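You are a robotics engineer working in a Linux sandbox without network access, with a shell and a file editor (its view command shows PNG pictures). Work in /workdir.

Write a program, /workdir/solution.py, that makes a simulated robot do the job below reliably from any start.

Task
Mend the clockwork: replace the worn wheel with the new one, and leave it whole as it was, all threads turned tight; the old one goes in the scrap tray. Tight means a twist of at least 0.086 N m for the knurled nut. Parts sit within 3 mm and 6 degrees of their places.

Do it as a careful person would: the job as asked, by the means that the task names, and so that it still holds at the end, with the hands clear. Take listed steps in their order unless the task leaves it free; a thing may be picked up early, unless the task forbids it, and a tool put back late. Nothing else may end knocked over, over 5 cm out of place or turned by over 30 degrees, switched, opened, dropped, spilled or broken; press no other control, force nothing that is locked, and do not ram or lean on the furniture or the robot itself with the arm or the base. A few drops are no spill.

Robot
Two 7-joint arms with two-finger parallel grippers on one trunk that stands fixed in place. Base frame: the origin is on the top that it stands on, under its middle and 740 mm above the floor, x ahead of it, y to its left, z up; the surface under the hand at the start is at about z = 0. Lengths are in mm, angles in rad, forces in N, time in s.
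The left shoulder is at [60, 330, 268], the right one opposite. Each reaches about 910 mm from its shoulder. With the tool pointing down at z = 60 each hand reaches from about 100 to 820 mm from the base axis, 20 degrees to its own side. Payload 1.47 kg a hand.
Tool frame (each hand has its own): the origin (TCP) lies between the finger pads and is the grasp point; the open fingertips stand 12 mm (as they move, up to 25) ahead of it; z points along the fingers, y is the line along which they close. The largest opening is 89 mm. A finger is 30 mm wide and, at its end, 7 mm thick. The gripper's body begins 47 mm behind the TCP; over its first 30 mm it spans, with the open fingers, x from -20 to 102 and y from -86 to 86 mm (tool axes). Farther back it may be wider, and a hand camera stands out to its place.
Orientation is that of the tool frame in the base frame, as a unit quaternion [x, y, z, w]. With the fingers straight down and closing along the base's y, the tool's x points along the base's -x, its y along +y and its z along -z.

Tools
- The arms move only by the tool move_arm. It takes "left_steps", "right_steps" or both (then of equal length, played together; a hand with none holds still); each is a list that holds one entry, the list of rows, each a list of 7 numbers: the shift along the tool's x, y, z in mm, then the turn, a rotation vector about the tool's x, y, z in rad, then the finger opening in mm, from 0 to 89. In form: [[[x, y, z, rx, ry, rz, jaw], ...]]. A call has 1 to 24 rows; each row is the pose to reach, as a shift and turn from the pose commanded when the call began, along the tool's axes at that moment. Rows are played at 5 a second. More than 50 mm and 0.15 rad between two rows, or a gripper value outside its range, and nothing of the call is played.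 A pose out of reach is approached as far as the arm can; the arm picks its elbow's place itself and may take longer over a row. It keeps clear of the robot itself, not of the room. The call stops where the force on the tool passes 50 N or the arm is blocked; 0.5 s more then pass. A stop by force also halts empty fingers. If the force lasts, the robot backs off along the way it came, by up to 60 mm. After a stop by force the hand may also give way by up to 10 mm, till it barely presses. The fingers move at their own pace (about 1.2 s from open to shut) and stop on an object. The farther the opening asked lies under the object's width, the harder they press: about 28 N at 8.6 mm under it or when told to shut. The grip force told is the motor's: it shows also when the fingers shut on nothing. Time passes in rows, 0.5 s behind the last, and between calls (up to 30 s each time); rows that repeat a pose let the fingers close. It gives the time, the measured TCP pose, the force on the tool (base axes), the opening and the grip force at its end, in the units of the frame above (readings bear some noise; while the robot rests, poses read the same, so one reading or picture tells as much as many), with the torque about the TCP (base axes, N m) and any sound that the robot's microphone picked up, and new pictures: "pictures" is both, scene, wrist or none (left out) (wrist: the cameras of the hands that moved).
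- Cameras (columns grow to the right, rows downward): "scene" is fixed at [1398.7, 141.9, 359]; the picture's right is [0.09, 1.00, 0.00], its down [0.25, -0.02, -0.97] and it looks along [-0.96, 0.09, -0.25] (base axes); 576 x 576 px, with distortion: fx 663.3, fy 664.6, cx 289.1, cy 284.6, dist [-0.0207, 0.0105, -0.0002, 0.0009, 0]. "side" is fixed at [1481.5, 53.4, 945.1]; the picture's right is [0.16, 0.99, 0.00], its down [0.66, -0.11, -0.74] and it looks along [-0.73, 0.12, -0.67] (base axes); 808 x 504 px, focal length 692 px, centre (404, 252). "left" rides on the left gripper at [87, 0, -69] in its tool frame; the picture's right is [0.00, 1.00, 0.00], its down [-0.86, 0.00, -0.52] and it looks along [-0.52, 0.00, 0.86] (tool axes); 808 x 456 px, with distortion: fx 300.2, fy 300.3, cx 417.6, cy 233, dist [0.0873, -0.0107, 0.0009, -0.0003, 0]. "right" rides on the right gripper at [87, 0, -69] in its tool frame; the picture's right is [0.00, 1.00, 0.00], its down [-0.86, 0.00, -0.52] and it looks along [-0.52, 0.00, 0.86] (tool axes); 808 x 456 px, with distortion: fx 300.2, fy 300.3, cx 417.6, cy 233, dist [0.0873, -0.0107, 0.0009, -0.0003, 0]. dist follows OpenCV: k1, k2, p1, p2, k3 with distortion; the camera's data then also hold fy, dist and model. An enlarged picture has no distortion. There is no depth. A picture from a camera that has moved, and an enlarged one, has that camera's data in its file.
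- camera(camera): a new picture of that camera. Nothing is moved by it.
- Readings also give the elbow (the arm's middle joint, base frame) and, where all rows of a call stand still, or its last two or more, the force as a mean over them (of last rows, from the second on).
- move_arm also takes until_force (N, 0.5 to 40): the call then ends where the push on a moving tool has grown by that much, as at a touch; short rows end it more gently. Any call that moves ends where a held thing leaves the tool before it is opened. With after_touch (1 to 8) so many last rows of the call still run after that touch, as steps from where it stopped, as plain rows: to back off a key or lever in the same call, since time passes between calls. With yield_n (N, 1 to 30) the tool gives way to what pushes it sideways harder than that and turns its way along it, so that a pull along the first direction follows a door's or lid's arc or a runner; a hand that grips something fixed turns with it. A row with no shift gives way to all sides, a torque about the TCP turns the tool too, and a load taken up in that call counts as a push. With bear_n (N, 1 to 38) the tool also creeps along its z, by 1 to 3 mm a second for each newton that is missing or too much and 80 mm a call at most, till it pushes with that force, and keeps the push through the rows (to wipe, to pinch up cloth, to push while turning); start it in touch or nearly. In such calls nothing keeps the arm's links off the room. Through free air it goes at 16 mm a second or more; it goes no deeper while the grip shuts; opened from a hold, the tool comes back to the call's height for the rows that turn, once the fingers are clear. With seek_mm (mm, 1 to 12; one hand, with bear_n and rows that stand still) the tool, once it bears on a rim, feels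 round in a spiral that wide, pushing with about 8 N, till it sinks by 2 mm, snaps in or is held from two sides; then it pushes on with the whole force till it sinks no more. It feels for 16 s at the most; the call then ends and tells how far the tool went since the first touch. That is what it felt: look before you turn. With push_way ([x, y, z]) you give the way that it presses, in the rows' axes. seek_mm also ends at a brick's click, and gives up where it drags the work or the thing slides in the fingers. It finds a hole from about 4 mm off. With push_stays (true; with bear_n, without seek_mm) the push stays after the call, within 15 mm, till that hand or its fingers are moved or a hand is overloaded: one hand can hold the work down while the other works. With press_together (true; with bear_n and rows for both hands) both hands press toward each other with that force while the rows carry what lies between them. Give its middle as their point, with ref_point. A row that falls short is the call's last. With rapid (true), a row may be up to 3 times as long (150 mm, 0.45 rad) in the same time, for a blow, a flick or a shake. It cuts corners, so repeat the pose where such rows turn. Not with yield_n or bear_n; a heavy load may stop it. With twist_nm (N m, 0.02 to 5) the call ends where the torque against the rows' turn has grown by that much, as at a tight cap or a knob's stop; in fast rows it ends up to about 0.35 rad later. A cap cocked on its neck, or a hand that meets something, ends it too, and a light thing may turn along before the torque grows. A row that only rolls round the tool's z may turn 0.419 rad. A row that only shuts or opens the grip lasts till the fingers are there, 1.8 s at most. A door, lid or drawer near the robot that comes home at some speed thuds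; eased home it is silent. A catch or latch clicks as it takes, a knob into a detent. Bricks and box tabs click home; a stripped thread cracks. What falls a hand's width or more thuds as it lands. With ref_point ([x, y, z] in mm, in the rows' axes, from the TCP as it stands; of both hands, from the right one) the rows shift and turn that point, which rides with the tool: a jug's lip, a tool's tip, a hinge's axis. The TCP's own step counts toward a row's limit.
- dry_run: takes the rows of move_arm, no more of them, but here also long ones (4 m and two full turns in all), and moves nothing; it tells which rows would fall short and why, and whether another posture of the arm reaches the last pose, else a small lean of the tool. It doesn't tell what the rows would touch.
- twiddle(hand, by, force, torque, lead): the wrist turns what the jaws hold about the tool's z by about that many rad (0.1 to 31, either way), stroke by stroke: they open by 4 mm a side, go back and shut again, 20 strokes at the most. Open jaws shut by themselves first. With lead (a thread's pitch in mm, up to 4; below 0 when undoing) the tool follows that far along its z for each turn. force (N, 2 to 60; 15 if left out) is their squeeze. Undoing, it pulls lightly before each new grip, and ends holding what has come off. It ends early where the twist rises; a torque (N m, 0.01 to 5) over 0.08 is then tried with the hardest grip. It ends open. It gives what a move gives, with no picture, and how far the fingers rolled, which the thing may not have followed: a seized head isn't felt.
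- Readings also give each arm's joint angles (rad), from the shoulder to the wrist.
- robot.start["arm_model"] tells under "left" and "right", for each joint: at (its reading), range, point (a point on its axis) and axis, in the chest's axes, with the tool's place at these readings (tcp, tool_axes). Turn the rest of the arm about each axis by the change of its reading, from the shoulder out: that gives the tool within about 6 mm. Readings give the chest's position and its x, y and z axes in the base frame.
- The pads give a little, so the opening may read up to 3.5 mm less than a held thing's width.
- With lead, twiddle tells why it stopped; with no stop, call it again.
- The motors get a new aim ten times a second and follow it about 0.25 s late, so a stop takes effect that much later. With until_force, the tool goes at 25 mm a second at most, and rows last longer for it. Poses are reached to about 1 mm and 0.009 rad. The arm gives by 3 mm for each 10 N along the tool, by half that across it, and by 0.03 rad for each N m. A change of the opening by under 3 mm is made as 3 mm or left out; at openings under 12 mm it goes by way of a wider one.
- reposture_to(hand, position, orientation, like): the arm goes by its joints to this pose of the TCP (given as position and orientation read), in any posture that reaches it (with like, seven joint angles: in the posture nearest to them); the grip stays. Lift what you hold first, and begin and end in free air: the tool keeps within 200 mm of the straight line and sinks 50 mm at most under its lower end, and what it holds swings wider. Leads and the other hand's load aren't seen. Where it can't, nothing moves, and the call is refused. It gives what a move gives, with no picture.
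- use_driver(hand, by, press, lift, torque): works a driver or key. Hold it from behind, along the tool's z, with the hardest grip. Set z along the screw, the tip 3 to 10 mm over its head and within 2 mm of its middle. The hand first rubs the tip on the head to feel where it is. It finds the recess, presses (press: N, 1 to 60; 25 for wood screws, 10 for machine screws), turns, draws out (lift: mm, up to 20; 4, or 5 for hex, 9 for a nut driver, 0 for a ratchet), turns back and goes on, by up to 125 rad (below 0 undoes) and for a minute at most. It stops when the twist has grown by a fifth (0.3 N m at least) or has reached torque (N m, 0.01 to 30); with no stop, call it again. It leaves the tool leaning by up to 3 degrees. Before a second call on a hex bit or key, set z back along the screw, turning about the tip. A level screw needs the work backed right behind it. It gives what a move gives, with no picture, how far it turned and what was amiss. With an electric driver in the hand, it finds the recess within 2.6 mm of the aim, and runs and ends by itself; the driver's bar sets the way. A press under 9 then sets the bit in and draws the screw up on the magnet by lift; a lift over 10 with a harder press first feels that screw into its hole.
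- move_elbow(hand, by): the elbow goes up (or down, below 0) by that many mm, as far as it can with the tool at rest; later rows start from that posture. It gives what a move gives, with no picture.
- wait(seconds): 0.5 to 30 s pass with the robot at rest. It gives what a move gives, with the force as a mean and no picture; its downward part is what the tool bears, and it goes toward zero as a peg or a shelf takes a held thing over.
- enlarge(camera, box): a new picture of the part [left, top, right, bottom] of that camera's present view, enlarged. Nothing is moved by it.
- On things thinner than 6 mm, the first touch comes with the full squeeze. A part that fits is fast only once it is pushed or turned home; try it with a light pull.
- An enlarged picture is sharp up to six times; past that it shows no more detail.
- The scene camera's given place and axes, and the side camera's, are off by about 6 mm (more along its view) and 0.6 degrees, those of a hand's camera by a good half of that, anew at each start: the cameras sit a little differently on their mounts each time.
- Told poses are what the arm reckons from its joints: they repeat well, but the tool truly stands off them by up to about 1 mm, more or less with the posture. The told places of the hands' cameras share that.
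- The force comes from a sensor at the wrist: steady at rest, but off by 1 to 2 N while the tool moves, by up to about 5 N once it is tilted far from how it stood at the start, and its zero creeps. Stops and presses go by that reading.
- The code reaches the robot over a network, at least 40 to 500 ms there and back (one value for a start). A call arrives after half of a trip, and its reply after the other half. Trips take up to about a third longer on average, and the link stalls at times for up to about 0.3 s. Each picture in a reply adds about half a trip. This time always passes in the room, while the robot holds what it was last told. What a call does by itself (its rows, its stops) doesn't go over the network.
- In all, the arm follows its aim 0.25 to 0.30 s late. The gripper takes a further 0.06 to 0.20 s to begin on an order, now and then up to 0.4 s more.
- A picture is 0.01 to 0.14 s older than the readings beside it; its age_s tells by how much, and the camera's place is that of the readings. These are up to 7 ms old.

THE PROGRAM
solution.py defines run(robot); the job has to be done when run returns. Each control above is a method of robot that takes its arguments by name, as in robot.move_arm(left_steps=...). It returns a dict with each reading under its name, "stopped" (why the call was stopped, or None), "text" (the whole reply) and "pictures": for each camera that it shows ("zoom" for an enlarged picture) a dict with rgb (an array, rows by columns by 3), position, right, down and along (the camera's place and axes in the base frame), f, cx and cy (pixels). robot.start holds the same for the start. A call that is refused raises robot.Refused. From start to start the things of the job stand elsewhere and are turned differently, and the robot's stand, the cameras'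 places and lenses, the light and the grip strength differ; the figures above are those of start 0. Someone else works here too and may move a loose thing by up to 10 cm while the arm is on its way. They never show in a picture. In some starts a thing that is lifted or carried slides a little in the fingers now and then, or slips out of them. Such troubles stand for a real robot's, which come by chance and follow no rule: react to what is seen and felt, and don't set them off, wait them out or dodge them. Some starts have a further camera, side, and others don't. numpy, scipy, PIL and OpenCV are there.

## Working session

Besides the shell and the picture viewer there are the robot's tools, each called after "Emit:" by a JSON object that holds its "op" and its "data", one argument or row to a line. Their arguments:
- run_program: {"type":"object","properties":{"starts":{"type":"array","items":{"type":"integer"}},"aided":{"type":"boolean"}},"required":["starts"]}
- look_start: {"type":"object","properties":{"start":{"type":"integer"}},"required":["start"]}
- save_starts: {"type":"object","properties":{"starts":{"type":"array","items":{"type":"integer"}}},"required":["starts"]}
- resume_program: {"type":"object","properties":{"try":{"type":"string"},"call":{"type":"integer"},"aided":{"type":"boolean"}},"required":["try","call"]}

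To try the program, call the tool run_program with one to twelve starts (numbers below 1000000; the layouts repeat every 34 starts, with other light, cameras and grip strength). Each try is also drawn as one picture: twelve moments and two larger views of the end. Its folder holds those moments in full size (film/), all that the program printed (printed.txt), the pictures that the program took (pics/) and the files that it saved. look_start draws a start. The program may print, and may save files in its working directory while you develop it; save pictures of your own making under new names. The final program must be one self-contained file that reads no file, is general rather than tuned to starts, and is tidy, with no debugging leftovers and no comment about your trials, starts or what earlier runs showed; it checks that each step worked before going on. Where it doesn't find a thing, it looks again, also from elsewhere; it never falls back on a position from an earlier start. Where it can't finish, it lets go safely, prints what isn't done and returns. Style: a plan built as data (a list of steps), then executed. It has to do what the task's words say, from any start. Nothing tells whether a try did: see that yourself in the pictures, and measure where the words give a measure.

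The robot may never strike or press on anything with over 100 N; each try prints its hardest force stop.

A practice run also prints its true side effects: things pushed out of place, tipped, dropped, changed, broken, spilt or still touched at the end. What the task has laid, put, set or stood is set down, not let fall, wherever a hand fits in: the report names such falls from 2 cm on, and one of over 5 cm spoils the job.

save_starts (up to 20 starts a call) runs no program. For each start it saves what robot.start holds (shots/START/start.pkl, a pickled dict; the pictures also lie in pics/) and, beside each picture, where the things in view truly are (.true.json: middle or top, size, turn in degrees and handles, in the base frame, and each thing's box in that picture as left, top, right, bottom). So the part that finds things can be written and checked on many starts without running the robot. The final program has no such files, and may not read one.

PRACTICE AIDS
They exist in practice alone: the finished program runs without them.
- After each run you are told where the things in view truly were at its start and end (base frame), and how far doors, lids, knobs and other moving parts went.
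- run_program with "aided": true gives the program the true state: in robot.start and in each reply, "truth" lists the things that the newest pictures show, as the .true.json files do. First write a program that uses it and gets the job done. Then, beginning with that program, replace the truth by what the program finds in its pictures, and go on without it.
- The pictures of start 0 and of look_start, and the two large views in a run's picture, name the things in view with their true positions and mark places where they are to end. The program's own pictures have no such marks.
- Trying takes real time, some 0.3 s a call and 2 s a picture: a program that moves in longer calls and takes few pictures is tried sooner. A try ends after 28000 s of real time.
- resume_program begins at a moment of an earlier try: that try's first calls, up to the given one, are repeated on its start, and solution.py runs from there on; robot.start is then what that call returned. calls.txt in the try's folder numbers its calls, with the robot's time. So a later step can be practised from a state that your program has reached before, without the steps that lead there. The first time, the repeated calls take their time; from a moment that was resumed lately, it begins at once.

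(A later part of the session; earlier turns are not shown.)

```bash
cd /workdir; cat > summ.py <<'E'
import json,glob,pickle,os
import numpy as np
for d in sorted(glob.glob('shots/*'),key=lambda x:int(x.split('/')[1])):
    s=pickle.load(open(d+'/start.pkl','rb'))
    th={}
    for f in glob.glob(d+'/pics/*.true.json'):
        for t in json.load(open(f))['things']:
            th[(t['name'],tuple(t.get('centre',t.get('top'))))]=t
    print(d, list(s['pictures']), 'L',s['left_position'],'R',s['right_position'], s['left_orientation'],s['right_orientation'])
    c=[t for t in th.values() if t['name']=='clockwork'][0]
    a=np.radians(c['yaw']); R=np.array([[np.cos(a),np.sin(a)],[-np.sin(a),np.cos(a)]])
    print('   clock',c['centre'],c['yaw'],c['size'])
    o=[]
    for (n,p),t in sorted(th.items()):
        if n=='clockwork': continue
        l=R@(np.array(p[:2])-c['centre'][:2])
        o.append(f"{n}:({l[0]:.0f},{l[1]:.0f},{p[2]:.0f}) y{(t['yaw']-c['yaw']+180)%360-180:.0f} s{[int(x) for x in t['size']]}")
    print('     '+' | '.join(o))
E
python3 summ.py
```

```text
shots/0 ['scene', 'right', 'left', 'side'] L [383.6, 372.0, 285.6] R [510.8, -56.2, 361.7] [0.0, 1.0, 0.0, 0.0] [0.0, 1.0, 0.0, 0.0]
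   clock [605.0, 244.0, 55.0] 45.0 [230.0, 100.0, 85.0]
     barrel wheel:(-45,-0,50) y0 s[57, 57, 27] | clock leaflet:(73,251,133) y-11 s[420, 193, 265] | escape wheel:(54,0,60) y0 s[37, 37, 48] | green project board:(0,-59,16) y0 s[440, 260, 31] | knurled nut:(-93,1,98) y0 s[24, 24, 16] | knurled nut:(92,0,98) y0 s[24, 24, 16] | movement bridge:(0,0,85) y0 s[208, 20, 11] | new wheel:(-259,-136,21) y-130 s[45, 45, 41] | scrap tray:(150,-130,16) y0 s[100, 90] | six spoke wheel:(-9,1,53) y0 s[51, 51, 34] | worn wheel:(23,1,57) y0 s[45, 45, 41]
shots/1 ['scene', 'right', 'left', 'side'] L [462.7, 406.1, 264.1] R [390.1, 32.5, 352.1] [-0.002, 1.0, -0.001, -0.001] [-0.001, 1.0, 0.0, 0.0]
   clock [534.0, 244.0, 55.0] 45.0 [230.0, 100.0, 85.0]
     barrel wheel:(-45,-0,50) y0 s[57, 57, 27] | clock leaflet:(13,275,133) y11 s[420, 193, 265] | escape wheel:(54,0,60) y0 s[37, 37, 48] | green project board:(0,-59,16) y0 s[440, 260, 31] | knurled nut:(-92,-0,98) y0 s[24, 24, 16] | knurled nut:(92,0,98) y0 s[24, 24, 16] | movement bridge:(0,0,85) y0 s[208, 20, 11] | new wheel:(-126,-107,33) y44 s[45, 45, 41] | scrap tray:(60,-135,16) y-116 s[100, 90] | scrap tray:(60,-135,23) y-116 s[110, 100, 22] | six spoke wheel:(-9,1,53) y0 s[51, 51, 34] | worn wheel:(24,0,57) y0 s[45, 45, 41]
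shots/2 ['scene', 'right', 'left', 'side'] L [366.7, 394.1, 336.0] R [388.9, 50.3, 327.5] [0.0, 1.0, 0.0, 0.0] [0.0, 1.0, 0.0, 0.0]
   clock [569.0, 279.0, 55.0] 45.0 [230.0, 100.0, 85.0]
     barrel wheel:(-45,1,50) y0 s[57, 57, 27] | clock leaflet:(-63,235,133) y-6 s[420, 193, 265] | escape wheel:(54,1,60) y0 s[37, 37, 48] | green project board:(1,-60,16) y0 s[440, 260, 31] | knurled nut:(-92,-0,98) y0 s[24, 24, 16] | knurled nut:(92,0,98) y0 s[24, 24, 16] | movement bridge:(0,0,85) y0 s[208, 20, 11] | new wheel:(-196,-56,33) y-81 s[45, 45, 41] | scrap tray:(151,-129,16) y0 s[100, 90] | six spoke wheel:(-8,-0,53) y0 s[51, 51, 34] | worn wheel:(24,0,57) y0 s[45, 45, 41]
shots/3 ['scene', 'right', 'left', 'side'] L [415.5, 431.4, 330.9] R [462.2, 32.1, 315.5] [-0.001, 1.0, 0.0, 0.0] [0.0, 1.0, 0.0, 0.001]
   clock [463.0, 244.0, 55.0] 45.0 [230.0, 100.0, 85.0]
     barrel wheel:(-45,-0,50) y0 s[57, 57, 27] | clock leaflet:(81,279,133) y-16 s[420, 193, 265] | escape wheel:(54,0,60) y0 s[37, 37, 48] | green project board:(1,-60,16) y0 s[440, 260, 31] | knurled nut:(-92,-0,98) y0 s[24, 24, 16] | knurled nut:(92,0,98) y0 s[24, 24, 16] | movement bridge:(0,0,85) y0 s[208, 20, 11] | new wheel:(-196,-67,33) y166 s[45, 45, 41] | scrap tray:(150,-130,16) y0 s[100, 90] | scrap tray:(150,-130,23) y0 s[110, 100, 22] | six spoke wheel:(-8,-0,53) y0 s[51, 51, 34] | worn wheel:(24,0,57) y0 s[45, 45, 41]
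shots/4 ['scene', 'right', 'left', 'side'] L [395.7, 400.1, 338.5] R [463.0, -3.3, 316.9] [0.0, 1.0, 0.0, -0.001] [-0.001, 1.0, 0.0, 0.001]
   clock [534.0, 244.0, 55.0] 45.0 [230.0, 100.0, 85.0]
     barrel wheel:(-45,-0,50) y0 s[57, 57, 27] | clock leaflet:(40,239,133) y-7 s[420, 193, 265] | escape wheel:(54,0,60) y0 s[37, 37, 48] | green project board:(0,-59,16) y0 s[440, 260, 31] | knurled nut:(-92,-0,98) y0 s[24, 24, 16] | knurled nut:(92,0,98) y0 s[24, 24, 16] | movement bridge:(0,0,85) y0 s[208, 20, 11] | new wheel:(-187,-124,33) y159 s[45, 45, 41] | scrap tray:(150,-130,16) y0 s[100, 90] | six spoke wheel:(-9,1,53) y0 s[51, 51, 34] | worn wheel:(24,0,57) y0 s[45, 45, 41]
shots/5 ['scene', 'right', 'left', 'side'] L [480.6, 462.2, 306.4] R [549.5, -330.1, 306.9] [-0.001, 1.0, 0.0, 0.0] [0.0, 1.0, 0.0, 0.0]
   clock [569.0, 209.0, 55.0] 45.0 [230.0, 100.0, 85.0]
     barrel wheel:(-45,-0,50) y0 s[57, 57, 27] | clock leaflet:(102,262,133) y1 s[420, 193, 265] | escape wheel:(54,0,60) y0 s[37, 37, 48] | green project board:(0,-61,16) y0 s[440, 260, 31] | knurled nut:(-92,-0,98) y0 s[24, 24, 16] | knurled nut:(92,0,98) y0 s[24, 24, 16] | movement bridge:(0,0,85) y0 s[208, 20, 11] | new wheel:(-229,-52,21) y-145 s[45, 45, 41] | scrap tray:(150,-130,16) y0 s[100, 90] | six spoke wheel:(-9,-1,53) y0 s[51, 51, 34] | worn wheel:(24,0,57) y0 s[45, 45, 41]
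shots/6 ['scene', 'right', 'left', 'side'] L [416.7, 486.7, 290.3] R [388.4, 48.5, 283.7] [0.0, 1.0, -0.001, 0.0] [0.0, 1.0, 0.0, 0.0]
   clock [534.0, 315.0, 55.0] 45.0 [230.0, 100.0, 85.0]
     barrel wheel:(-45,-0,50) y0 s[57, 57, 27] | clock leaflet:(-23,269,133) y-1 s[420, 193, 265] | escape wheel:(54,0,60) y0 s[37, 37, 48] | green project board:(-1,-60,16) y0 s[440, 260, 31] | knurled nut:(-92,-0,98) y0 s[24, 24, 16] | knurled nut:(92,0,98) y0 s[24, 24, 16] | movement bridge:(0,0,85) y0 s[208, 20, 11] | new wheel:(-174,-0,33) y-174 s[45, 45, 41] | scrap tray:(150,-130,16) y0 s[100, 90] | scrap tray:(150,-130,23) y0 s[110, 100, 22] | six spoke wheel:(-10,-0,53) y0 s[51, 51, 34] | worn wheel:(24,0,57) y0 s[45, 45, 41]
shots/7 ['scene', 'right', 'left', 'side'] L [354.0, 525.3, 370.0] R [462.8, 10.1, 362.5] [0.0, 1.0, 0.0, 0.0] [0.0, 1.0, 0.0, 0.0]
   clock [428.0, 279.0, 55.0] 45.0 [230.0, 100.0, 85.0]
     barrel wheel:(-45,1,50) y0 s[57, 57, 27] | clock leaflet:(89,233,133) y-8 s[420, 193, 265] | escape wheel:(54,1,60) y0 s[37, 37, 48] | green project board:(0,-59,16) y0 s[440, 260, 31] | knurled nut:(-92,-0,98) y0 s[24, 24, 16] | knurled nut:(92,0,98) y0 s[24, 24, 16] | movement bridge:(0,0,85) y0 s[208, 20, 11] | new wheel:(-103,-146,33) y-7 s[45, 45, 41] | scrap tray:(151,-129,16) y0 s[100, 90] | six spoke wheel:(-9,1,53) y0 s[51, 51, 34] | worn wheel:(24,0,57) y0 s[45, 45, 41]
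shots/8 ['scene', 'right', 'left', 'side'] L [396.0, 371.7, 305.4] R [462.6, 2.2, 360.5] [-0.001, 1.0, -0.001, -0.001] [-0.001, 1.0, 0.0, 0.0]
   clock [534.0, 244.0, 55.0] 45.0 [230.0, 100.0, 85.0]
     barrel wheel:(-45,-0,50) y0 s[57, 57, 27] | clock leaflet:(20,256,133) y6 s[420, 193, 265] | escape wheel:(54,0,60) y0 s[37, 37, 48] | green project board:(0,-59,16) y0 s[440, 260, 31] | knurled nut:(-92,-0,98) y0 s[24, 24, 16] | knurled nut:(92,0,98) y0 s[24, 24, 16] | movement bridge:(0,0,85) y0 s[208, 20, 11] | new wheel:(-214,-120,33) y156 s[45, 45, 41] | scrap tray:(150,-130,16) y0 s[100, 90] | six spoke wheel:(-9,1,53) y0 s[51, 51, 34] | worn wheel:(24,0,57) y0 s[45, 45, 41]
shots/9 ['scene', 'right', 'left', 'side'] L [358.0, 524.1, 368.9] R [385.7, 65.2, 359.1] [0.001, 1.0, -0.001, -0.002] [0.0, 1.0, 0.0, 0.0]
   clock [463.0, 244.0, 55.0] 45.0 [230.0, 100.0, 85.0]
     barrel wheel:(-45,-0,50) y0 s[57, 57, 27] | clock leaflet:(76,249,133) y5 s[420, 193, 265] | escape wheel:(54,0,60) y0 s[37, 37, 48] | green project board:(1,-60,16) y0 s[440, 260, 31] | knurled nut:(-92,-0,98) y0 s[24, 24, 16] | knurled nut:(92,0,98) y0 s[24, 24, 16] | movement bridge:(0,0,85) y0 s[208, 20, 11] | new wheel:(-151,-161,33) y73 s[45, 45, 41] | scrap tray:(150,-130,16) y0 s[100, 90] | six spoke wheel:(-8,-0,53) y0 s[51, 51, 34] | worn wheel:(24,0,57) y0 s[45, 45, 41]
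shots/10 ['scene', 'right', 'left', 'side'] L [331.6, 418.4, 369.9] R [460.1, 49.9, 269.5] [0.0, 1.0, 0.0, 0.0] [0.0, 1.0, 0.0, 0.0]
   clock [534.0, 244.0, 55.0] 45.0 [230.0, 100.0, 85.0]
     barrel wheel:(-45,-0,50) y0 s[57, 57, 27] | clock leaflet:(4,270,133) y-4 s[420, 193, 265] | escape wheel:(54,0,60) y0 s[37, 37, 48] | green project board:(0,-59,16) y0 s[440, 260, 31] | knurled nut:(-92,-0,98) y0 s[24, 24, 16] | knurled nut:(92,0,98) y0 s[24, 24, 16] | movement bridge:(0,0,85) y0 s[208, 20, 11] | new wheel:(-190,-102,33) y168 s[45, 45, 41] | scrap tray:(150,-130,16) y0 s[100, 90] | scrap tray:(150,-130,23) y0 s[110, 100, 22] | six spoke wheel:(-9,1,53) y0 s[51, 51, 34] | worn wheel:(24,0,57) y0 s[45, 45, 41]
shots/11 ['scene', 'right', 'left', 'side'] L [466.0, 473.6, 304.7] R [519.6, -14.3, 324.2] [0.001, 1.0, 0.0, 0.001] [0.0, 1.0, 0.0, 0.0]
   clock [605.0, 244.0, 55.0] 45.0 [230.0, 100.0, 85.0]
     barrel wheel:(-45,-0,50) y0 s[57, 57, 27] | clock leaflet:(87,230,133) y-13 s[420, 193, 265] | escape wheel:(54,0,60) y0 s[37, 37, 48] | green project board:(0,-59,16) y0 s[440, 260, 31] | knurled nut:(-93,1,98) y0 s[24, 24, 16] | knurled nut:(92,0,98) y0 s[24, 24, 16] | movement bridge:(0,0,85) y0 s[208, 20, 11] | new wheel:(-129,-118,33) y-44 s[45, 45, 41] | scrap tray:(150,-130,16) y0 s[100, 90] | six spoke wheel:(-9,1,53) y0 s[51, 51, 34] | worn wheel:(23,1,57) y0 s[45, 45, 41]
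shots/13 ['scene', 'right', 'left', 'side'] L [329.9, 420.0, 354.8] R [665.2, -330.0, 216.3] [-0.001, 1.0, -0.001, -0.001] [0.0, 1.0, 0.0, 0.0]
   clock [569.0, 279.0, 55.0] 45.0 [230.0, 100.0, 85.0]
     barrel wheel:(-45,-0,50) y0 s[57, 57, 27] | clock leaflet:(-7,257,133) y13 s[420, 193, 265] | escape wheel:(54,0,60) y0 s[37, 37, 48] | knurled nut:(-92,-0,98) y0 s[24, 24, 16] | knurled nut:(92,0,98) y0 s[24, 24, 16] | movement bridge:(0,0,85) y0 s[208, 20, 11] | new wheel:(-164,24,33) y45 s[45, 45, 41] | scrap tray:(150,-130,16) y0 s[100, 90] | six spoke wheel:(-8,-0,53) y0 s[51, 51, 34] | worn wheel:(24,0,57) y0 s[45, 45, 41]
shots/14 ['scene', 'right', 'left', 'side'] L [438.9, 492.7, 365.0] R [462.3, 31.5, 327.4] [0.001, 1.0, 0.0, 0.001] [0.002, 1.0, 0.002, 0.0]
   clock [534.0, 315.0, 55.0] 45.0 [230.0, 100.0, 85.0]
     barrel wheel:(-45,-0,50) y0 s[57, 57, 27] | clock leaflet:(79,215,133) y-9 s[420, 193, 265] | escape wheel:(54,0,60) y0 s[37, 37, 48] | green project board:(-1,-60,16) y0 s[440, 260, 31] | knurled nut:(-92,-0,98) y0 s[24, 24, 16] | knurled nut:(92,0,98) y0 s[24, 24, 16] | movement bridge:(0,0,85) y0 s[208, 20, 11] | new wheel:(-248,-83,21) y-75 s[45, 45, 41] | scrap tray:(47,-132,16) y82 s[100, 90] | scrap tray:(47,-132,23) y82 s[110, 100, 22] | six spoke wheel:(-10,-0,53) y0 s[51, 51, 34] | worn wheel:(24,0,57) y0 s[45, 45, 41]
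shots/15 ['scene', 'right', 'left', 'side'] L [337.2, 317.6, 347.5] R [529.7, 0.9, 270.0] [0.0, 1.0, 0.001, 0.001] [0.0, 1.0, 0.0, 0.0]
   clock [534.0, 244.0, 55.0] 45.0 [230.0, 100.0, 85.0]
     barrel wheel:(-45,-0,50) y0 s[57, 57, 27] | clock leaflet:(60,254,133) y-17 s[420, 193, 265] | escape wheel:(54,0,60) y0 s[37, 37, 48] | green project board:(0,-59,16) y0 s[440, 260, 31] | knurled nut:(-92,-0,98) y0 s[24, 24, 16] | knurled nut:(92,0,98) y0 s[24, 24, 16] | movement bridge:(0,0,85) y0 s[208, 20, 11] | new wheel:(-202,-63,33) y155 s[45, 45, 41] | scrap tray:(150,-130,16) y0 s[100, 90] | scrap tray:(150,-130,23) y0 s[110, 100, 22] | six spoke wheel:(-8,-0,53) y0 s[51, 51, 34] | worn wheel:(24,0,57) y0 s[45, 45, 41]
shots/16 ['scene', 'right', 'left', 'side'] L [363.7, 487.8, 341.7] R [388.6, 48.3, 298.8] [0.0, 1.0, 0.0, 0.0] [0.0, 1.0, 0.0, 0.0]
   clock [463.0, 244.0, 55.0] 45.0 [230.0, 100.0, 85.0]
     barrel wheel:(-45,-0,50) y0 s[57, 57, 27] | clock leaflet:(74,222,133) y5 s[420, 193, 265] | escape wheel:(54,0,60) y0 s[37, 37, 48] | green project board:(1,-60,16) y0 s[440, 260, 31] | knurled nut:(-92,-0,98) y0 s[24, 24, 16] | knurled nut:(92,0,98) y0 s[24, 24, 16] | movement bridge:(0,0,85) y0 s[208, 20, 11] | new wheel:(-94,-98,33) y14 s[45, 45, 41] | scrap tray:(48,-126,16) y-16 s[100, 90] | scrap tray:(48,-126,23) y-16 s[110, 100, 22] | six spoke wheel:(-8,-0,53) y0 s[51, 51, 34] | worn wheel:(24,0,57) y0 s[45, 45, 41]
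shots/17 ['scene', 'right', 'left', 'side'] L [351.9, 471.5, 323.3] R [462.4, 12.7, 302.0] [-0.001, 1.0, 0.0, 0.0] [0.0, 1.0, 0.0, 0.0]
   clock [534.0, 315.0, 55.0] 45.0 [230.0, 100.0, 85.0]
     barrel wheel:(-45,-0,50) y0 s[57, 57, 27] | clock leaflet:(-16,238,133) y7 s[420, 193, 265] | escape wheel:(54,0,60) y0 s[37, 37, 48] | green project board:(-1,-60,16) y0 s[440, 260, 31] | knurled nut:(-92,-0,98) y0 s[24, 24, 16] | knurled nut:(92,0,98) y0 s[24, 24, 16] | movement bridge:(0,0,85) y0 s[208, 20, 11] | new wheel:(-161,-54,33) y-19 s[45, 45, 41] | scrap tray:(54,-124,16) y3 s[100, 90] | scrap tray:(54,-124,23) y3 s[110, 100, 22] | six spoke wheel:(-10,-0,53) y0 s[51, 51, 34] | worn wheel:(24,0,57) y0 s[45, 45, 41]
shots/18 ['scene', 'right', 'left', 'side'] L [419.0, 458.6, 370.0] R [549.5, -330.3, 216.4] [0.001, 1.0, 0.0, 0.0] [0.001, 1.0, 0.0, 0.0]
   clock [605.0, 244.0, 55.0] 45.0 [230.0, 100.0, 85.0]
     barrel wheel:(-45,-0,50) y0 s[57, 57, 27] | clock leaflet:(84,257,133) y13 s[420, 193, 265] | escape wheel:(54,0,60) y0 s[37, 37, 48] | knurled nut:(-92,-0,98) y0 s[24, 24, 16] | knurled nut:(92,0,98) y0 s[24, 24, 16] | movement bridge:(0,0,85) y0 s[208, 20, 11] | new wheel:(-241,-122,21) y163 s[45, 45, 41] | scrap tray:(150,-130,16) y0 s[100, 90] | six spoke wheel:(-9,1,53) y0 s[51, 51, 34] | worn wheel:(24,0,57) y0 s[45, 45, 41]
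shots/19 ['scene', 'right', 'left', 'side'] L [376.5, 354.3, 343.4] R [549.9, -330.2, 343.4] [0.0, 1.0, 0.0, 0.0] [0.001, 1.0, 0.0, 0.001]
   clock [569.0, 279.0, 55.0] 45.0 [230.0, 100.0, 85.0]
     barrel wheel:(-45,-0,50) y0 s[57, 57, 27] | clock leaflet:(72,245,133) y9 s[420, 193, 265] | escape wheel:(54,0,60) y0 s[37, 37, 48] | green project board:(1,-60,16) y0 s[440, 260, 31] | knurled nut:(-92,-0,98) y0 s[24, 24, 16] | knurled nut:(92,0,98) y0 s[24, 24, 16] | movement bridge:(0,0,85) y0 s[208, 20, 11] | new wheel:(-242,-141,21) y158 s[45, 45, 41] | scrap tray:(150,-130,16) y0 s[100, 90] | six spoke wheel:(-8,-0,53) y0 s[51, 51, 34] | worn wheel:(24,0,57) y0 s[45, 45, 41]
shots/20 ['scene', 'right', 'left', 'side'] L [421.9, 469.9, 356.1] R [462.8, -7.4, 332.5] [0.0, 1.0, 0.0, 0.0] [0.0, 1.0, 0.0, -0.001]
   clock [534.0, 244.0, 55.0] 45.0 [230.0, 100.0, 85.0]
     barrel wheel:(-45,-0,50) y0 s[57, 57, 27] | clock leaflet:(35,281,133) y13 s[420, 193, 265] | escape wheel:(54,0,60) y0 s[37, 37, 48] | green project board:(0,-59,16) y0 s[440, 260, 31] | knurled nut:(-92,-0,98) y0 s[24, 24, 16] | knurled nut:(92,0,98) y0 s[24, 24, 16] | movement bridge:(0,0,85) y0 s[208, 20, 11] | new wheel:(-176,1,33) y12 s[45, 45, 41] | scrap tray:(150,-130,16) y0 s[100, 90] | six spoke wheel:(-9,1,53) y0 s[51, 51, 34] | worn wheel:(24,0,57) y0 s[45, 45, 41]
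shots/21 ['scene', 'right', 'left', 'side'] L [339.8, 439.8, 369.7] R [462.2, 26.8, 297.7] [-0.001, 1.0, 0.0, 0.0] [-0.001, 1.0, 0.0, 0.001]
   clock [534.0, 315.0, 55.0] 45.0 [230.0, 100.0, 85.0]
     barrel wheel:(-45,-0,50) y0 s[57, 57, 27] | clock leaflet:(-0,216,133) y1 s[420, 193, 265] | escape wheel:(54,0,60) y0 s[37, 37, 48] | green project board:(-1,-60,16) y0 s[440, 260, 31] | knurled nut:(-92,-0,98) y0 s[24, 24, 16] | knurled nut:(92,0,98) y0 s[24, 24, 16] | movement bridge:(0,0,85) y0 s[208, 20, 11] | new wheel:(-195,-64,33) y103 s[45, 45, 41] | scrap tray:(150,-130,16) y0 s[100, 90] | six spoke wheel:(-10,-0,53) y0 s[51, 51, 34] | worn wheel:(24,0,57) y0 s[45, 45, 41]
shots/22 ['scene', 'right', 'left', 'side'] L [373.7, 520.2, 325.9] R [664.7, -330.4, 216.1] [0.0, 1.0, 0.0, 0.0] [-0.001, 1.0, 0.0, 0.0]
   clock [463.0, 244.0, 55.0] 45.0 [230.0, 100.0, 85.0]
     barrel wheel:(-45,-0,50) y0 s[57, 57, 27] | clock leaflet:(-1,187,133) y0 s[420, 193, 265] | escape wheel:(54,0,60) y0 s[37, 37, 48] | knurled nut:(-92,-0,98) y0 s[24, 24, 16] | knurled nut:(92,0,98) y0 s[24, 24, 16] | movement bridge:(0,0,85) y0 s[208, 20, 11] | new wheel:(-162,-28,33) y128 s[45, 45, 41] | scrap tray:(150,-130,16) y0 s[100, 90] | six spoke wheel:(-8,-0,53) y0 s[51, 51, 34] | worn wheel:(24,0,57) y0 s[45, 45, 41]
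shots/23 ['scene', 'right', 'left', 'side'] L [363.5, 373.5, 367.4] R [664.9, -330.1, 216.1] [-0.001, 1.0, 0.0, 0.001] [0.0, 1.0, -0.001, -0.001]
   clock [534.0, 244.0, 55.0] 45.0 [230.0, 100.0, 85.0]
     barrel wheel:(-45,-0,50) y0 s[57, 57, 27] | clock leaflet:(-100,219,133) y-5 s[420, 193, 265] | escape wheel:(54,0,60) y0 s[37, 37, 48] | knurled nut:(-92,-0,98) y0 s[24, 24, 16] | knurled nut:(92,0,98) y0 s[24, 24, 16] | movement bridge:(0,0,85) y0 s[208, 20, 11] | new wheel:(-87,-162,33) y-172 s[45, 45, 41] | scrap tray:(150,-130,16) y0 s[100, 90] | six spoke wheel:(-8,-0,53) y0 s[51, 51, 34] | worn wheel:(24,0,57) y0 s[45, 45, 41]
shots/24 ['scene', 'right', 'left', 'side'] L [399.0, 501.3, 299.0] R [387.7, 52.6, 288.0] [0.0, 1.0, 0.0, 0.0] [0.0, 1.0, 0.0, -0.001]
   clock [534.0, 315.0, 55.0] 45.0 [230.0, 100.0, 85.0]
     barrel wheel:(-45,-0,50) y0 s[57, 57, 27] | clock leaflet:(-12,268,133) y-9 s[420, 193, 265] | escape wheel:(54,0,60) y0 s[37, 37, 48] | green project board:(-1,-60,16) y0 s[440, 260, 31] | knurled nut:(-92,-0,98) y0 s[24, 24, 16] | knurled nut:(92,0,98) y0 s[24, 24, 16] | movement bridge:(0,0,85) y0 s[208, 20, 11] | new wheel:(-166,-81,33) y64 s[45, 45, 41] | scrap tray:(150,-130,16) y0 s[100, 90] | six spoke wheel:(-10,-0,53) y0 s[51, 51, 34] | worn wheel:(24,0,57) y0 s[45, 45, 41]
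shots/25 ['scene', 'right', 'left', 'side'] L [415.3, 407.3, 335.2] R [549.8, -330.3, 335.1] [-0.001, 1.0, -0.001, 0.0] [0.001, 1.0, 0.0, 0.0]
   clock [605.0, 244.0, 55.0] 45.0 [230.0, 100.0, 85.0]
     barrel wheel:(-45,-0,50) y0 s[57, 57, 27] | clock leaflet:(-57,253,133) y-7 s[420, 193, 265] | escape wheel:(54,0,60) y0 s[37, 37, 48] | knurled nut:(-92,-0,98) y0 s[24, 24, 16] | knurled nut:(92,0,98) y0 s[24, 24, 16] | movement bridge:(0,0,85) y0 s[208, 20, 11] | new wheel:(-190,-47,33) y-31 s[45, 45, 41] | scrap tray:(49,-141,16) y130 s[100, 90] | six spoke wheel:(-9,1,53) y0 s[51, 51, 34] | worn wheel:(24,0,57) y0 s[45, 45, 41]
shots/26 ['scene', 'right', 'left', 'side'] L [395.7, 510.8, 353.7] R [462.1, -3.1, 352.3] [0.0, 1.0, 0.0, 0.001] [-0.001, 1.0, 0.0, 0.0]
   clock [463.0, 244.0, 55.0] 45.0 [230.0, 100.0, 85.0]
     barrel wheel:(-45,-0,50) y0 s[57, 57, 27] | clock leaflet:(95,264,133) y-19 s[420, 193, 265] | escape wheel:(54,0,60) y0 s[37, 37, 48] | green project board:(1,-60,16) y0 s[440, 260, 31] | knurled nut:(-92,-0,98) y0 s[24, 24, 16] | knurled nut:(92,0,98) y0 s[24, 24, 16] | movement bridge:(0,0,85) y0 s[208, 20, 11] | new wheel:(-216,-86,33) y-126 s[45, 45, 41] | scrap tray:(150,-130,16) y0 s[100, 90] | six spoke wheel:(-8,-0,53) y0 s[51, 51, 34] | worn wheel:(24,0,57) y0 s[45, 45, 41]
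shots/27 ['scene', 'right', 'left', 'side'] L [405.4, 521.8, 358.2] R [462.1, -26.1, 310.5] [0.0, 1.0, 0.0, 0.0] [0.0, 1.0, 0.0, 0.001]
   clock [534.0, 244.0, 55.0] 45.0 [230.0, 100.0, 85.0]
     barrel wheel:(-45,-0,50) y0 s[57, 57, 27] | clock leaflet:(38,270,133) y3 s[420, 193, 265] | escape wheel:(54,0,60) y0 s[37, 37, 48] | green project board:(0,-59,16) y0 s[440, 260, 31] | knurled nut:(-92,-0,98) y0 s[24, 24, 16] | knurled nut:(92,0,98) y0 s[24, 24, 16] | movement bridge:(0,0,85) y0 s[208, 20, 11] | new wheel:(-183,-45,33) y-12 s[45, 45, 41] | scrap tray:(150,-130,16) y0 s[100, 90] | six spoke wheel:(-8,-0,53) y0 s[51, 51, 34] | worn wheel:(24,0,57) y0 s[45, 45, 41]
shots/28 ['scene', 'right', 'left', 'side'] L [363.9, 527.4, 350.2] R [387.4, 57.5, 293.1] [0.0, 1.0, 0.0, -0.001] [-0.001, 1.0, 0.001, 0.0]
   clock [463.0, 315.0, 55.0] 45.0 [230.0, 100.0, 85.0]
     barrel wheel:(-45,-0,50) y0 s[57, 57, 27] | clock leaflet:(94,275,133) y-6 s[420, 193, 265] | escape wheel:(54,0,60) y0 s[37, 37, 48] | green project board:(0,-61,16) y0 s[440, 260, 31] | knurled nut:(-92,-0,98) y0 s[24, 24, 16] | knurled nut:(92,0,98) y0 s[24, 24, 16] | movement bridge:(0,0,85) y0 s[208, 20, 11] | new wheel:(-214,-135,33) y-111 s[45, 45, 41] | scrap tray:(150,-130,16) y0 s[100, 90] | six spoke wheel:(-9,-1,53) y0 s[51, 51, 34] | worn wheel:(24,0,57) y0 s[45, 45, 41]
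shots/29 ['scene', 'right', 'left', 'side'] L [401.9, 493.7, 284.3] R [459.5, 56.9, 276.0] [-0.001, 1.0, 0.0, 0.0] [0.0, 1.0, 0.0, 0.0]
   clock [534.0, 315.0, 55.0] 45.0 [230.0, 100.0, 85.0]
     barrel wheel:(-45,-0,50) y0 s[57, 57, 27] | clock leaflet:(-5,265,133) y-21 s[420, 193, 265] | escape wheel:(54,0,60) y0 s[37, 37, 48] | green project board:(-1,-60,16) y0 s[440, 260, 31] | knurled nut:(-92,-0,98) y0 s[24, 24, 16] | knurled nut:(92,0,98) y0 s[24, 24, 16] | movement bridge:(0,0,85) y0 s[208, 20, 11] | new wheel:(-170,-55,33) y-43 s[45, 45, 41] | scrap tray:(150,-130,16) y0 s[100, 90] | six spoke wheel:(-9,-1,53) y0 s[51, 51, 34] | worn wheel:(24,0,57) y0 s[45, 45, 41]
shots/30 ['scene', 'right', 'left', 'side'] L [429.4, 475.7, 349.5] R [665.9, -330.5, 215.6] [0.0, 1.0, 0.0, 0.0] [0.001, 1.0, 0.001, 0.0]
   clock [605.0, 244.0, 55.0] 45.0 [230.0, 100.0, 85.0]
     barrel wheel:(-45,-0,50) y0 s[57, 57, 27] | clock leaflet:(85,232,133) y-3 s[420, 193, 265] | escape wheel:(54,0,60) y0 s[37, 37, 48] | knurled nut:(-92,-0,98) y0 s[24, 24, 16] | knurled nut:(92,0,98) y0 s[24, 24, 16] | movement bridge:(0,0,85) y0 s[208, 20, 11] | new wheel:(-167,-16,33) y-149 s[45, 45, 41] | scrap tray:(150,-130,16) y0 s[100, 90] | six spoke wheel:(-9,1,53) y0 s[51, 51, 34] | worn wheel:(24,0,57) y0 s[45, 45, 41]
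shots/31 ['scene', 'right', 'left', 'side'] L [361.5, 364.1, 322.7] R [462.3, 20.2, 320.4] [0.0, 1.0, 0.0, 0.0] [0.002, 1.0, -0.002, 0.001]
   clock [534.0, 244.0, 55.0] 45.0 [230.0, 100.0, 85.0]
     barrel wheel:(-45,-0,50) y0 s[57, 57, 27] | clock leaflet:(24,255,133) y-4 s[420, 193, 265] | escape wheel:(54,0,60) y0 s[37, 37, 48] | green project board:(0,-59,16) y0 s[440, 260, 31] | knurled nut:(-92,-0,98) y0 s[24, 24, 16] | knurled nut:(92,0,98) y0 s[24, 24, 16] | movement bridge:(0,0,85) y0 s[208, 20, 11] | new wheel:(-167,-49,33) y94 s[45, 45, 41] | scrap tray:(150,-130,16) y0 s[100, 90] | six spoke wheel:(-9,1,53) y0 s[51, 51, 34] | worn wheel:(24,0,57) y0 s[45, 45, 41]
shots/32 ['scene', 'right', 'left', 'side'] L [378.0, 480.9, 333.7] R [463.1, 5.1, 367.0] [0.0, 1.0, 0.0, 0.0] [0.0, 1.0, 0.0, 0.0]
   clock [569.0, 279.0, 55.0] 45.0 [230.0, 100.0, 85.0]
     barrel wheel:(-45,-0,50) y0 s[57, 57, 27] | clock leaflet:(-0,233,82) y6 s[420, 193, 265] | escape wheel:(54,0,60) y0 s[37, 37, 48] | knurled nut:(-92,-0,98) y0 s[24, 24, 16] | knurled nut:(92,0,98) y0 s[24, 24, 16] | movement bridge:(0,0,85) y0 s[208, 20, 11] | new wheel:(-123,-99,33) y36 s[45, 45, 41] | scrap tray:(42,-143,16) y153 s[100, 90] | six spoke wheel:(-8,-0,53) y0 s[51, 51, 34] | worn wheel:(24,0,57) y0 s[45, 45, 41]
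shots/33 ['scene', 'right', 'left', 'side'] L [450.2, 441.0, 357.6] R [462.9, -2.0, 335.9] [0.0, 1.0, 0.0, 0.0] [0.0, 1.0, 0.0, 0.0]
   clock [534.0, 244.0, 55.0] 45.0 [230.0, 100.0, 85.0]
     barrel wheel:(-45,-0,50) y0 s[57, 57, 27] | clock leaflet:(26,238,133) y-10 s[420, 193, 265] | escape wheel:(54,0,60) y0 s[37, 37, 48] | green project board:(0,-59,16) y0 s[440, 260, 31] | knurled nut:(-92,-0,98) y0 s[24, 24, 16] | knurled nut:(92,0,98) y0 s[24, 24, 16] | movement bridge:(0,0,85) y0 s[208, 20, 11] | new wheel:(-242,-167,21) y45 s[45, 45, 41] | scrap tray:(150,-130,16) y0 s[100, 90] | six spoke wheel:(-9,1,53) y0 s[51, 51, 34] | worn wheel:(24,0,57) y0 s[45, 45, 41]
shots/46 ['scene', 'right', 'left', 'side'] L [457.4, 448.7, 272.4] R [433.7, -329.5, 272.3] [0.0, 1.0, 0.0, 0.0] [-0.002, 1.0, 0.001, 0.0]
   clock [605.0, 244.0, 55.0] 45.0 [230.0, 100.0, 85.0]
     barrel wheel:(-45,-0,50) y0 s[57, 57, 27] | clock leaflet:(54,186,133) y2 s[420, 193, 265] | escape wheel:(54,0,60) y0 s[37, 37, 48] | green project board:(0,-59,16) y0 s[440, 260, 31] | knurled nut:(-92,-0,98) y0 s[24, 24, 16] | knurled nut:(92,0,98) y0 s[24, 24, 16] | movement bridge:(0,0,85) y0 s[208, 20, 11] | new wheel:(-158,-83,33) y-21 s[45, 45, 41] | scrap tray:(150,-130,16) y0 s[100, 90] | six spoke wheel:(-9,1,53) y0 s[51, 51, 34] | worn wheel:(24,0,57) y0 s[45, 45, 41]
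```

```bash
cd /workdir; mkdir -p v; cat > mont.py <<'E'
import sys,cv2,numpy as np
def mont(files,out,cols=3,scale=1.0,labels=None):
    ims=[cv2.imread(f) if isinstance(f,str) else f for f in files]
    ims=[cv2.resize(i,None,fx=scale,fy=scale,interpolation=cv2.INTER_AREA if scale<1 else cv2.INTER_CUBIC) for i in ims]
    h=max(i.shape[0] for i in ims); w=max(i.shape[1] for i in ims)
    rows=(len(ims)+cols-1)//cols
    M=np.zeros((rows*h,cols*w,3),np.uint8)
    for k,i in enumerate(ims):
        i=i.copy()
        lab=labels[k] if labels else (files[k][-28:] if isinstance(files[k],str) else str(k))
        cv2.putText(i,lab,(3,14),0,0.5,(0,0,0),3);cv2.putText(i,lab,(3,14),0,0.5,(0,255,255),1)
        M[k//cols*h:k//cols*h+i.shape[0],k%cols*w:k%cols*w+i.shape[1]]=i
    cv2.imwrite(out,M)
if __name__=='__main__':
    mont(sys.argv[4:],sys.argv[1],int(sys.argv[2]),float(sys.argv[3]))
E
python3 mont.py v/a.png 3 0.9 shots/{1,2,5,7,13,14,22,23,32}/pics/000_scene.png; python3 mont.py v/b.png 2 0.9 shots/{1,2,5,7,13,14,22,32}/pics/000_left.png
```

```text
(no output)
```

View /workdir/v/a.png

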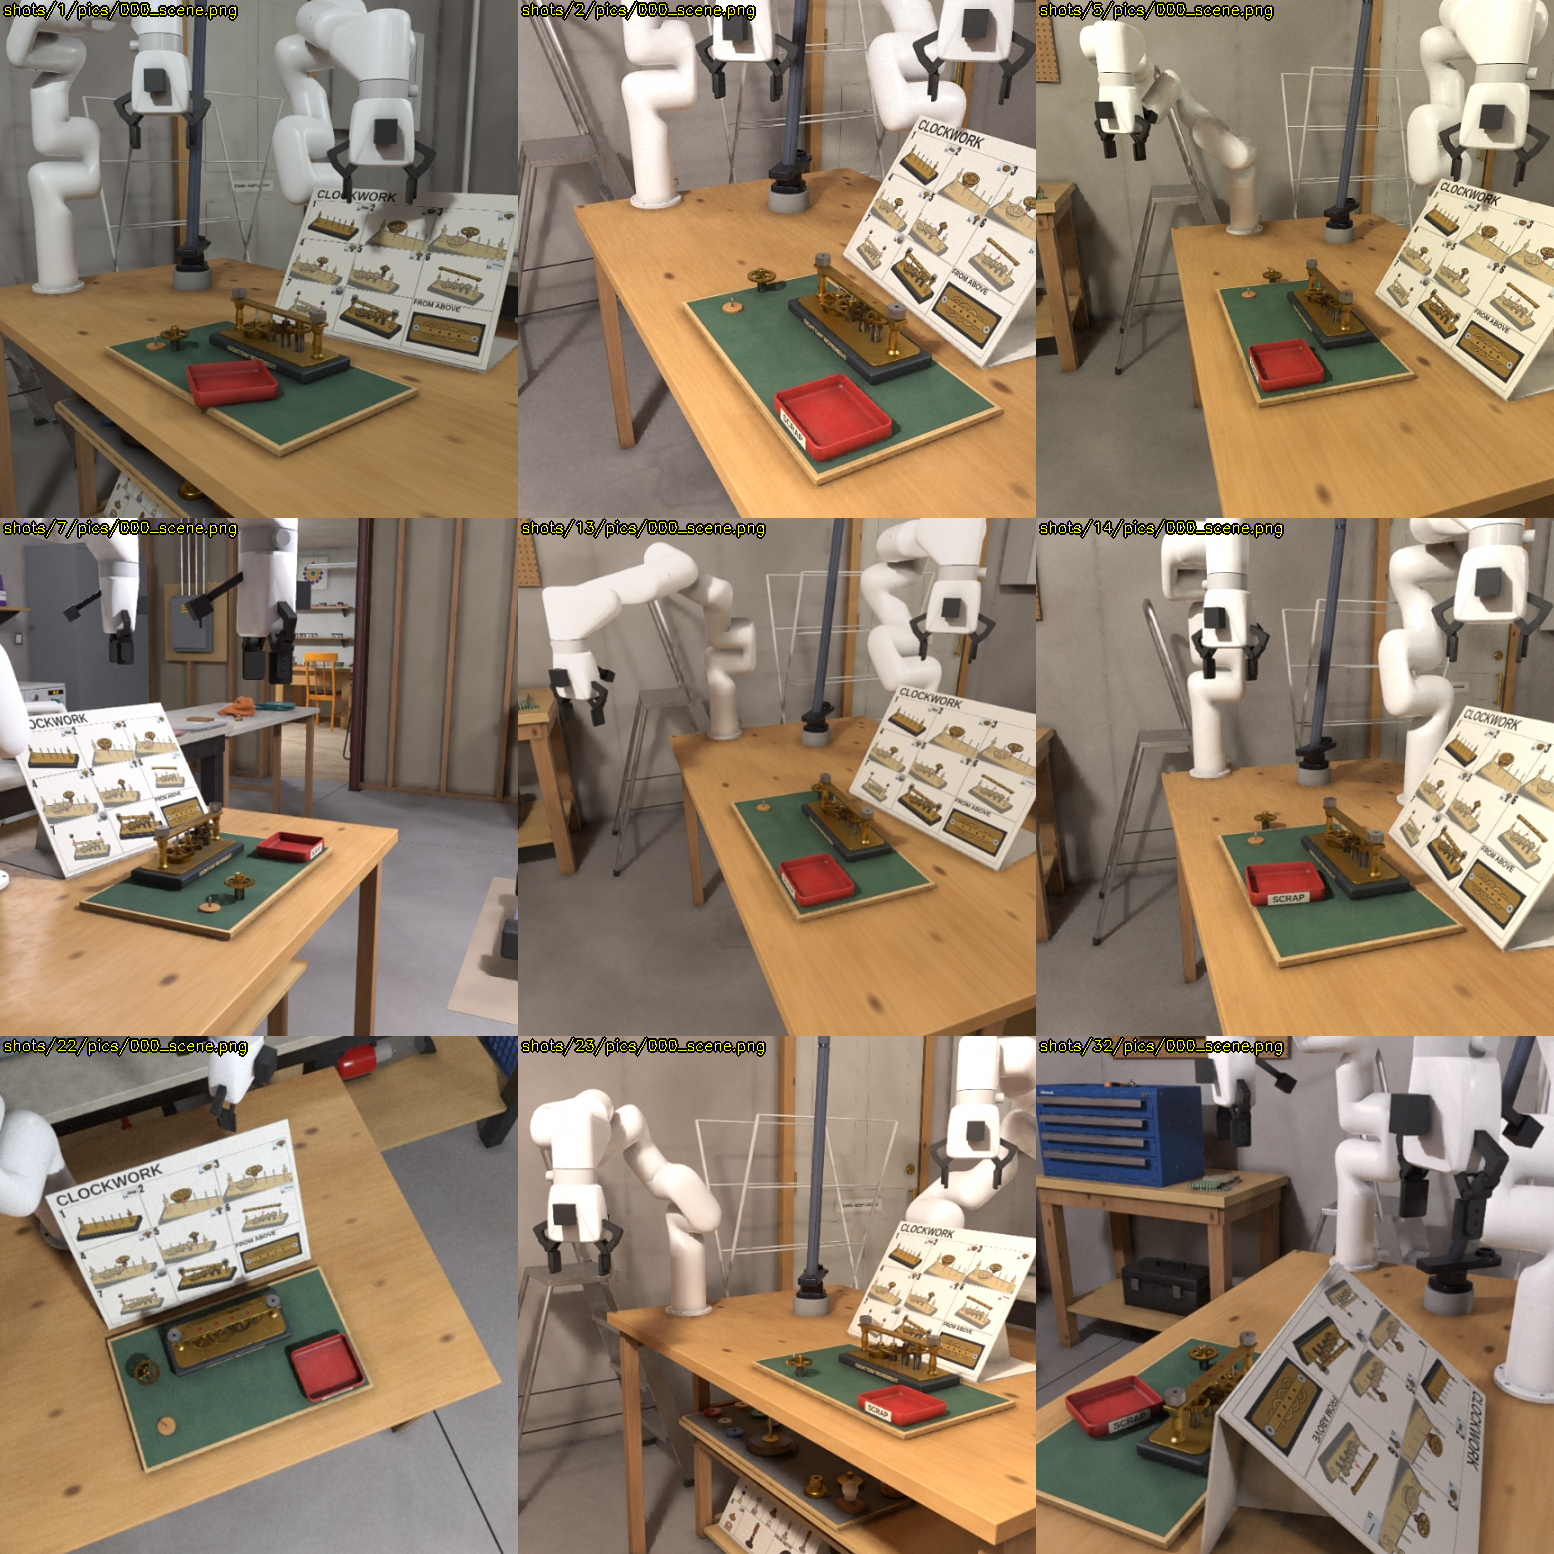

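View /workdir/v/b.png

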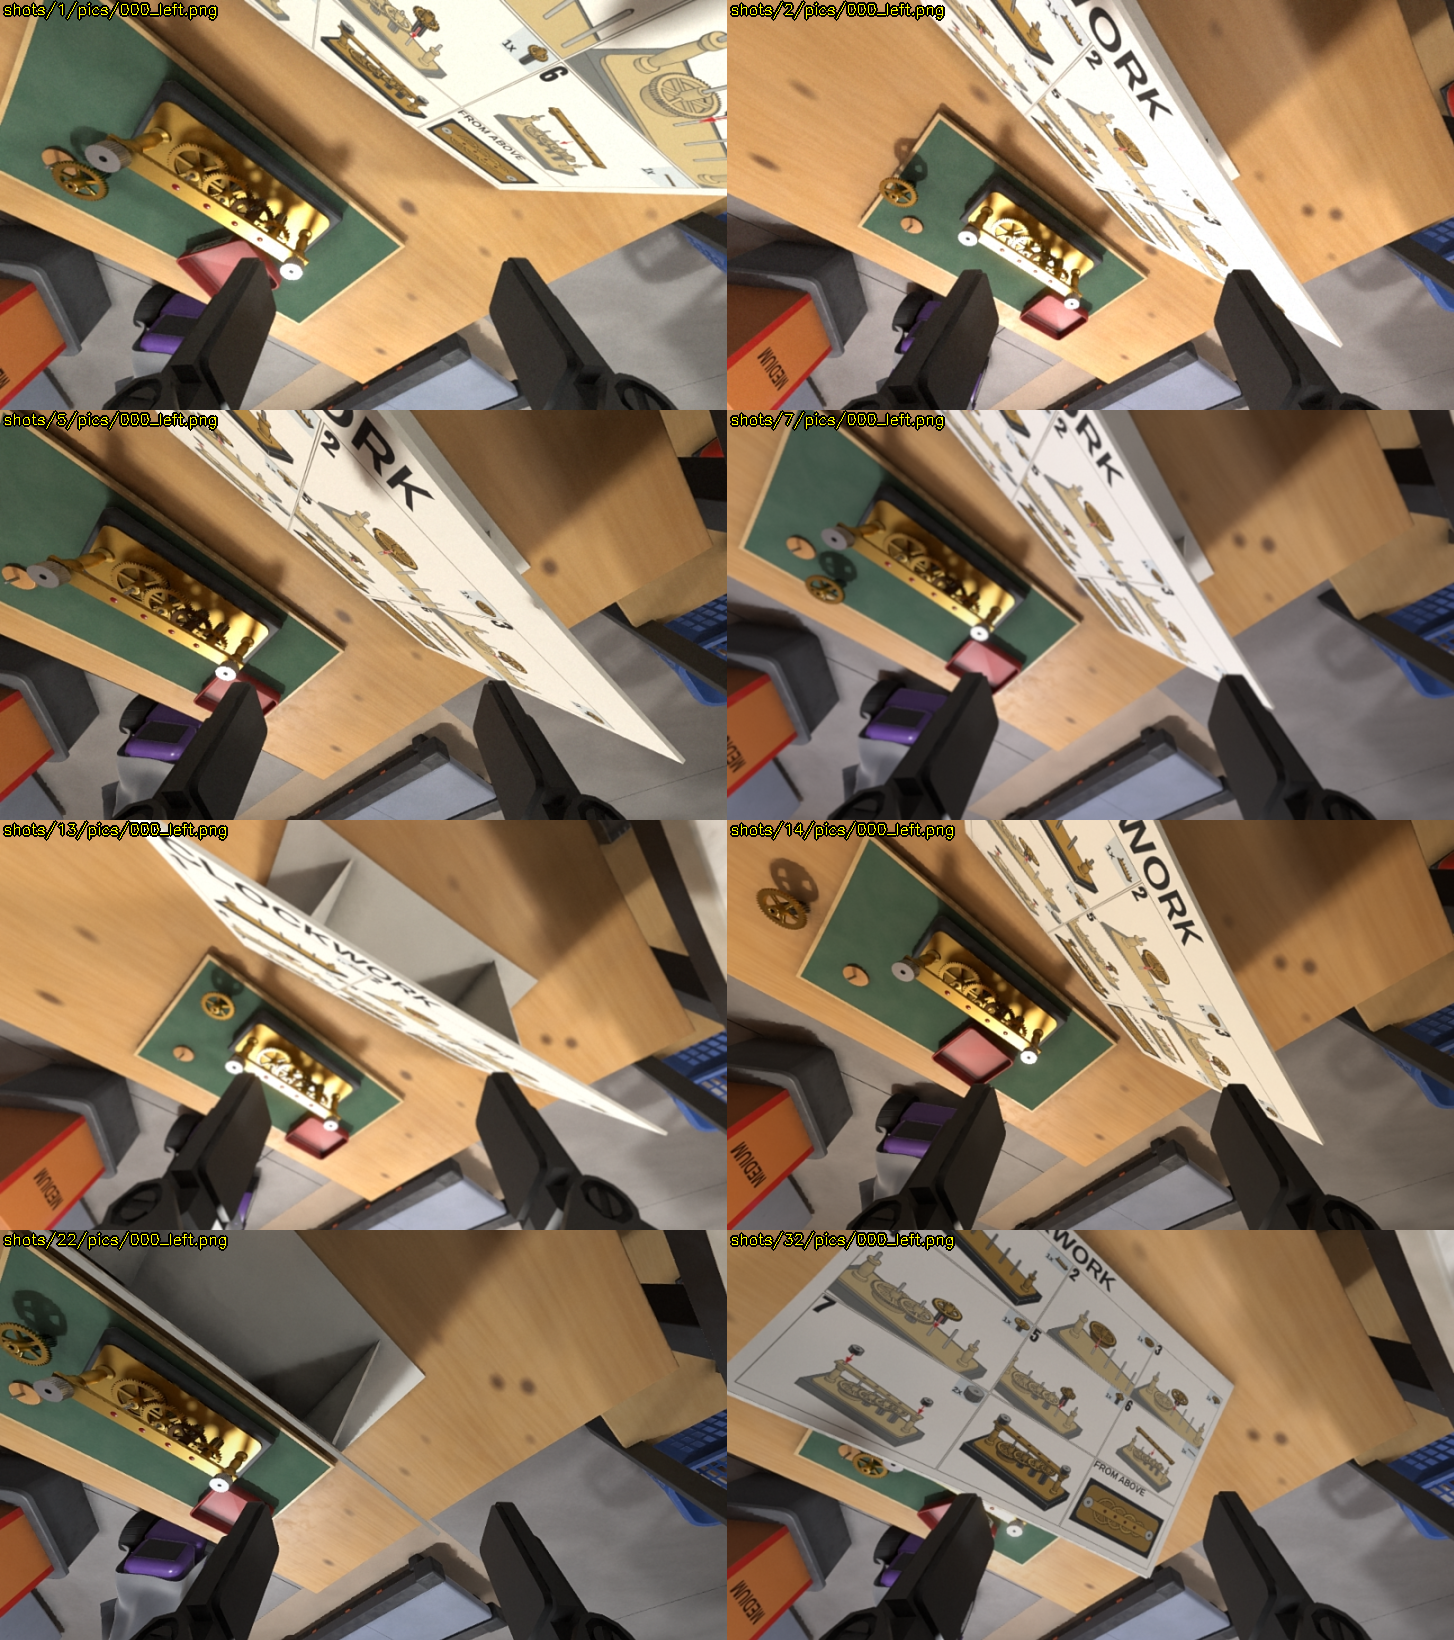

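```bash
cd /workdir; cat > lib.py <<'E'
import numpy as np, cv2, pickle, json
from scipy.spatial.transform import Rotation as Rot
def down(yaw, tilt=0.0):
    """tool z down; tool x along yaw (deg); tilt about tool y"""
    a=np.radians(yaw); x=np.array([np.cos(a),np.sin(a),0]); z=np.array([0,0,-1.]); y=np.cross(z,x)
    return np.column_stack([x,y,z])@Rot.from_rotvec([0,np.radians(tilt),0]).as_matrix()
class Arm:
    def __init__(s,robot,hand='left'):
        s.robot=robot; s.h=hand; s.take(robot.start); s.cp=s.p.copy(); s.cR=s.R.copy(); s.jaw=s.w
    def take(s,r):
        s.r=r; s.p=np.array(r[s.h+'_position'],float); s.R=Rot.from_quat(r[s.h+'_orientation']).as_matrix()
        s.w=r[s.h+'_width']; s.f=np.array(r[s.h+'_contact_force']); s.t=np.array(r[s.h+'_wrist_torque']); s.q=np.array(r[s.h+'_joint angles'])
        return r
    def sync(s): s.cp=s.p.copy(); s.cR=s.R.copy()
    def go(s,p=None,R=None,jaw=None,step=40,turn=0.14,hold=0,**kw):
        p=s.cp if p is None else np.array(p,float); R=s.cR if R is None else R; jaw=s.jaw if jaw is None else jaw
        rv=Rot.from_matrix(s.cR.T@R).as_rotvec()
        n=max(1,int(np.ceil(max(np.linalg.norm(p-s.cp)/step,np.linalg.norm(rv)/turn))))
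        p0,R0=s.cp.copy(),s.cR.copy()
        poses=[(p0+(p-p0)*k/n,R0@Rot.from_rotvec(rv*k/n).as_matrix()) for k in range(1,n+1)]+[(p,R)]*hold
        while poses:
            part,poses=poses[:24],poses[24:]
            rows=[[*map(float,s.cR.T@(a-s.cp)),*map(float,Rot.from_matrix(s.cR.T@b).as_rotvec()),float(jaw)] for a,b in part]
            r=s.take(s.robot.move_arm(**{s.h+'_steps':[rows]},**kw))
            s.cp,s.cR=part[-1][0].copy(),part[-1][1].copy(); s.jaw=jaw
            if r['stopped']:
                s.sync(); break
        return r
    def st(s,tag=''):
        print(tag,'t',s.r['clock'],'p',s.p,'err',np.round(s.p-s.cp,1),'w',s.w,'gf',s.r[s.h+'_finger_force'],'F',s.f,'T',s.t,'q',s.q,'stop',s.r['stopped'])
def truth(r,name):
    return [t for t in r['truth'] if t['name']==name]
E
cat > ex1.py <<'E'
def run(robot):
    print(type(robot.start['truth']), robot.start['truth'])
    A=Arm(robot)
    c=np.array([534,244,0.]); u=np.array([.7071,.7071,0]); v=np.array([-.7071,.7071,0])
    A.go([*A.p[:2],360]); A.st()
    out={}
    def shot(n,box=None):
        r=robot.camera(camera='left') if box is None else robot.enlarge(camera='left',box=box)
        print(n,r['text'][:600]); p=list(r['pictures'].values())[0]; print({k:(x if k!='rgb' else x.shape) for k,x in p.items()})
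        out[n]=p
    # camera in front of the clockwork, looking toward the leaflet
    A.go(c-40*v+[0,0,300],down(-45+360)) if False else None
    A.go(c-60*v+[0,0,360],down(250)); A.st()
    A.go(c-60*v+[0,0,300],down(315)); A.st()
    A.go(c-60*v+[0,0,200],down(315)); A.st()
    shot('a')
    A.go(c-30*v+[0,0,140],down(315)); A.st()
    shot('b'); shot('b1',[300,100,540,280]); shot('b2',[150,80,400,260])
    A.go(c-110*v+[0,0,130],down(315,-25)); A.st()
    shot('c'); shot('c1',[300,60,540,240]);
    A.go(c-110*v+[0,0,130],down(315,25)); A.st()
    shot('d'); shot('d1',[300,60,540,240]);
    pickle.dump(out,open('out.pkl','wb'))
E
cat lib.py ex1.py > solution.py
```

```text
(no output)
```

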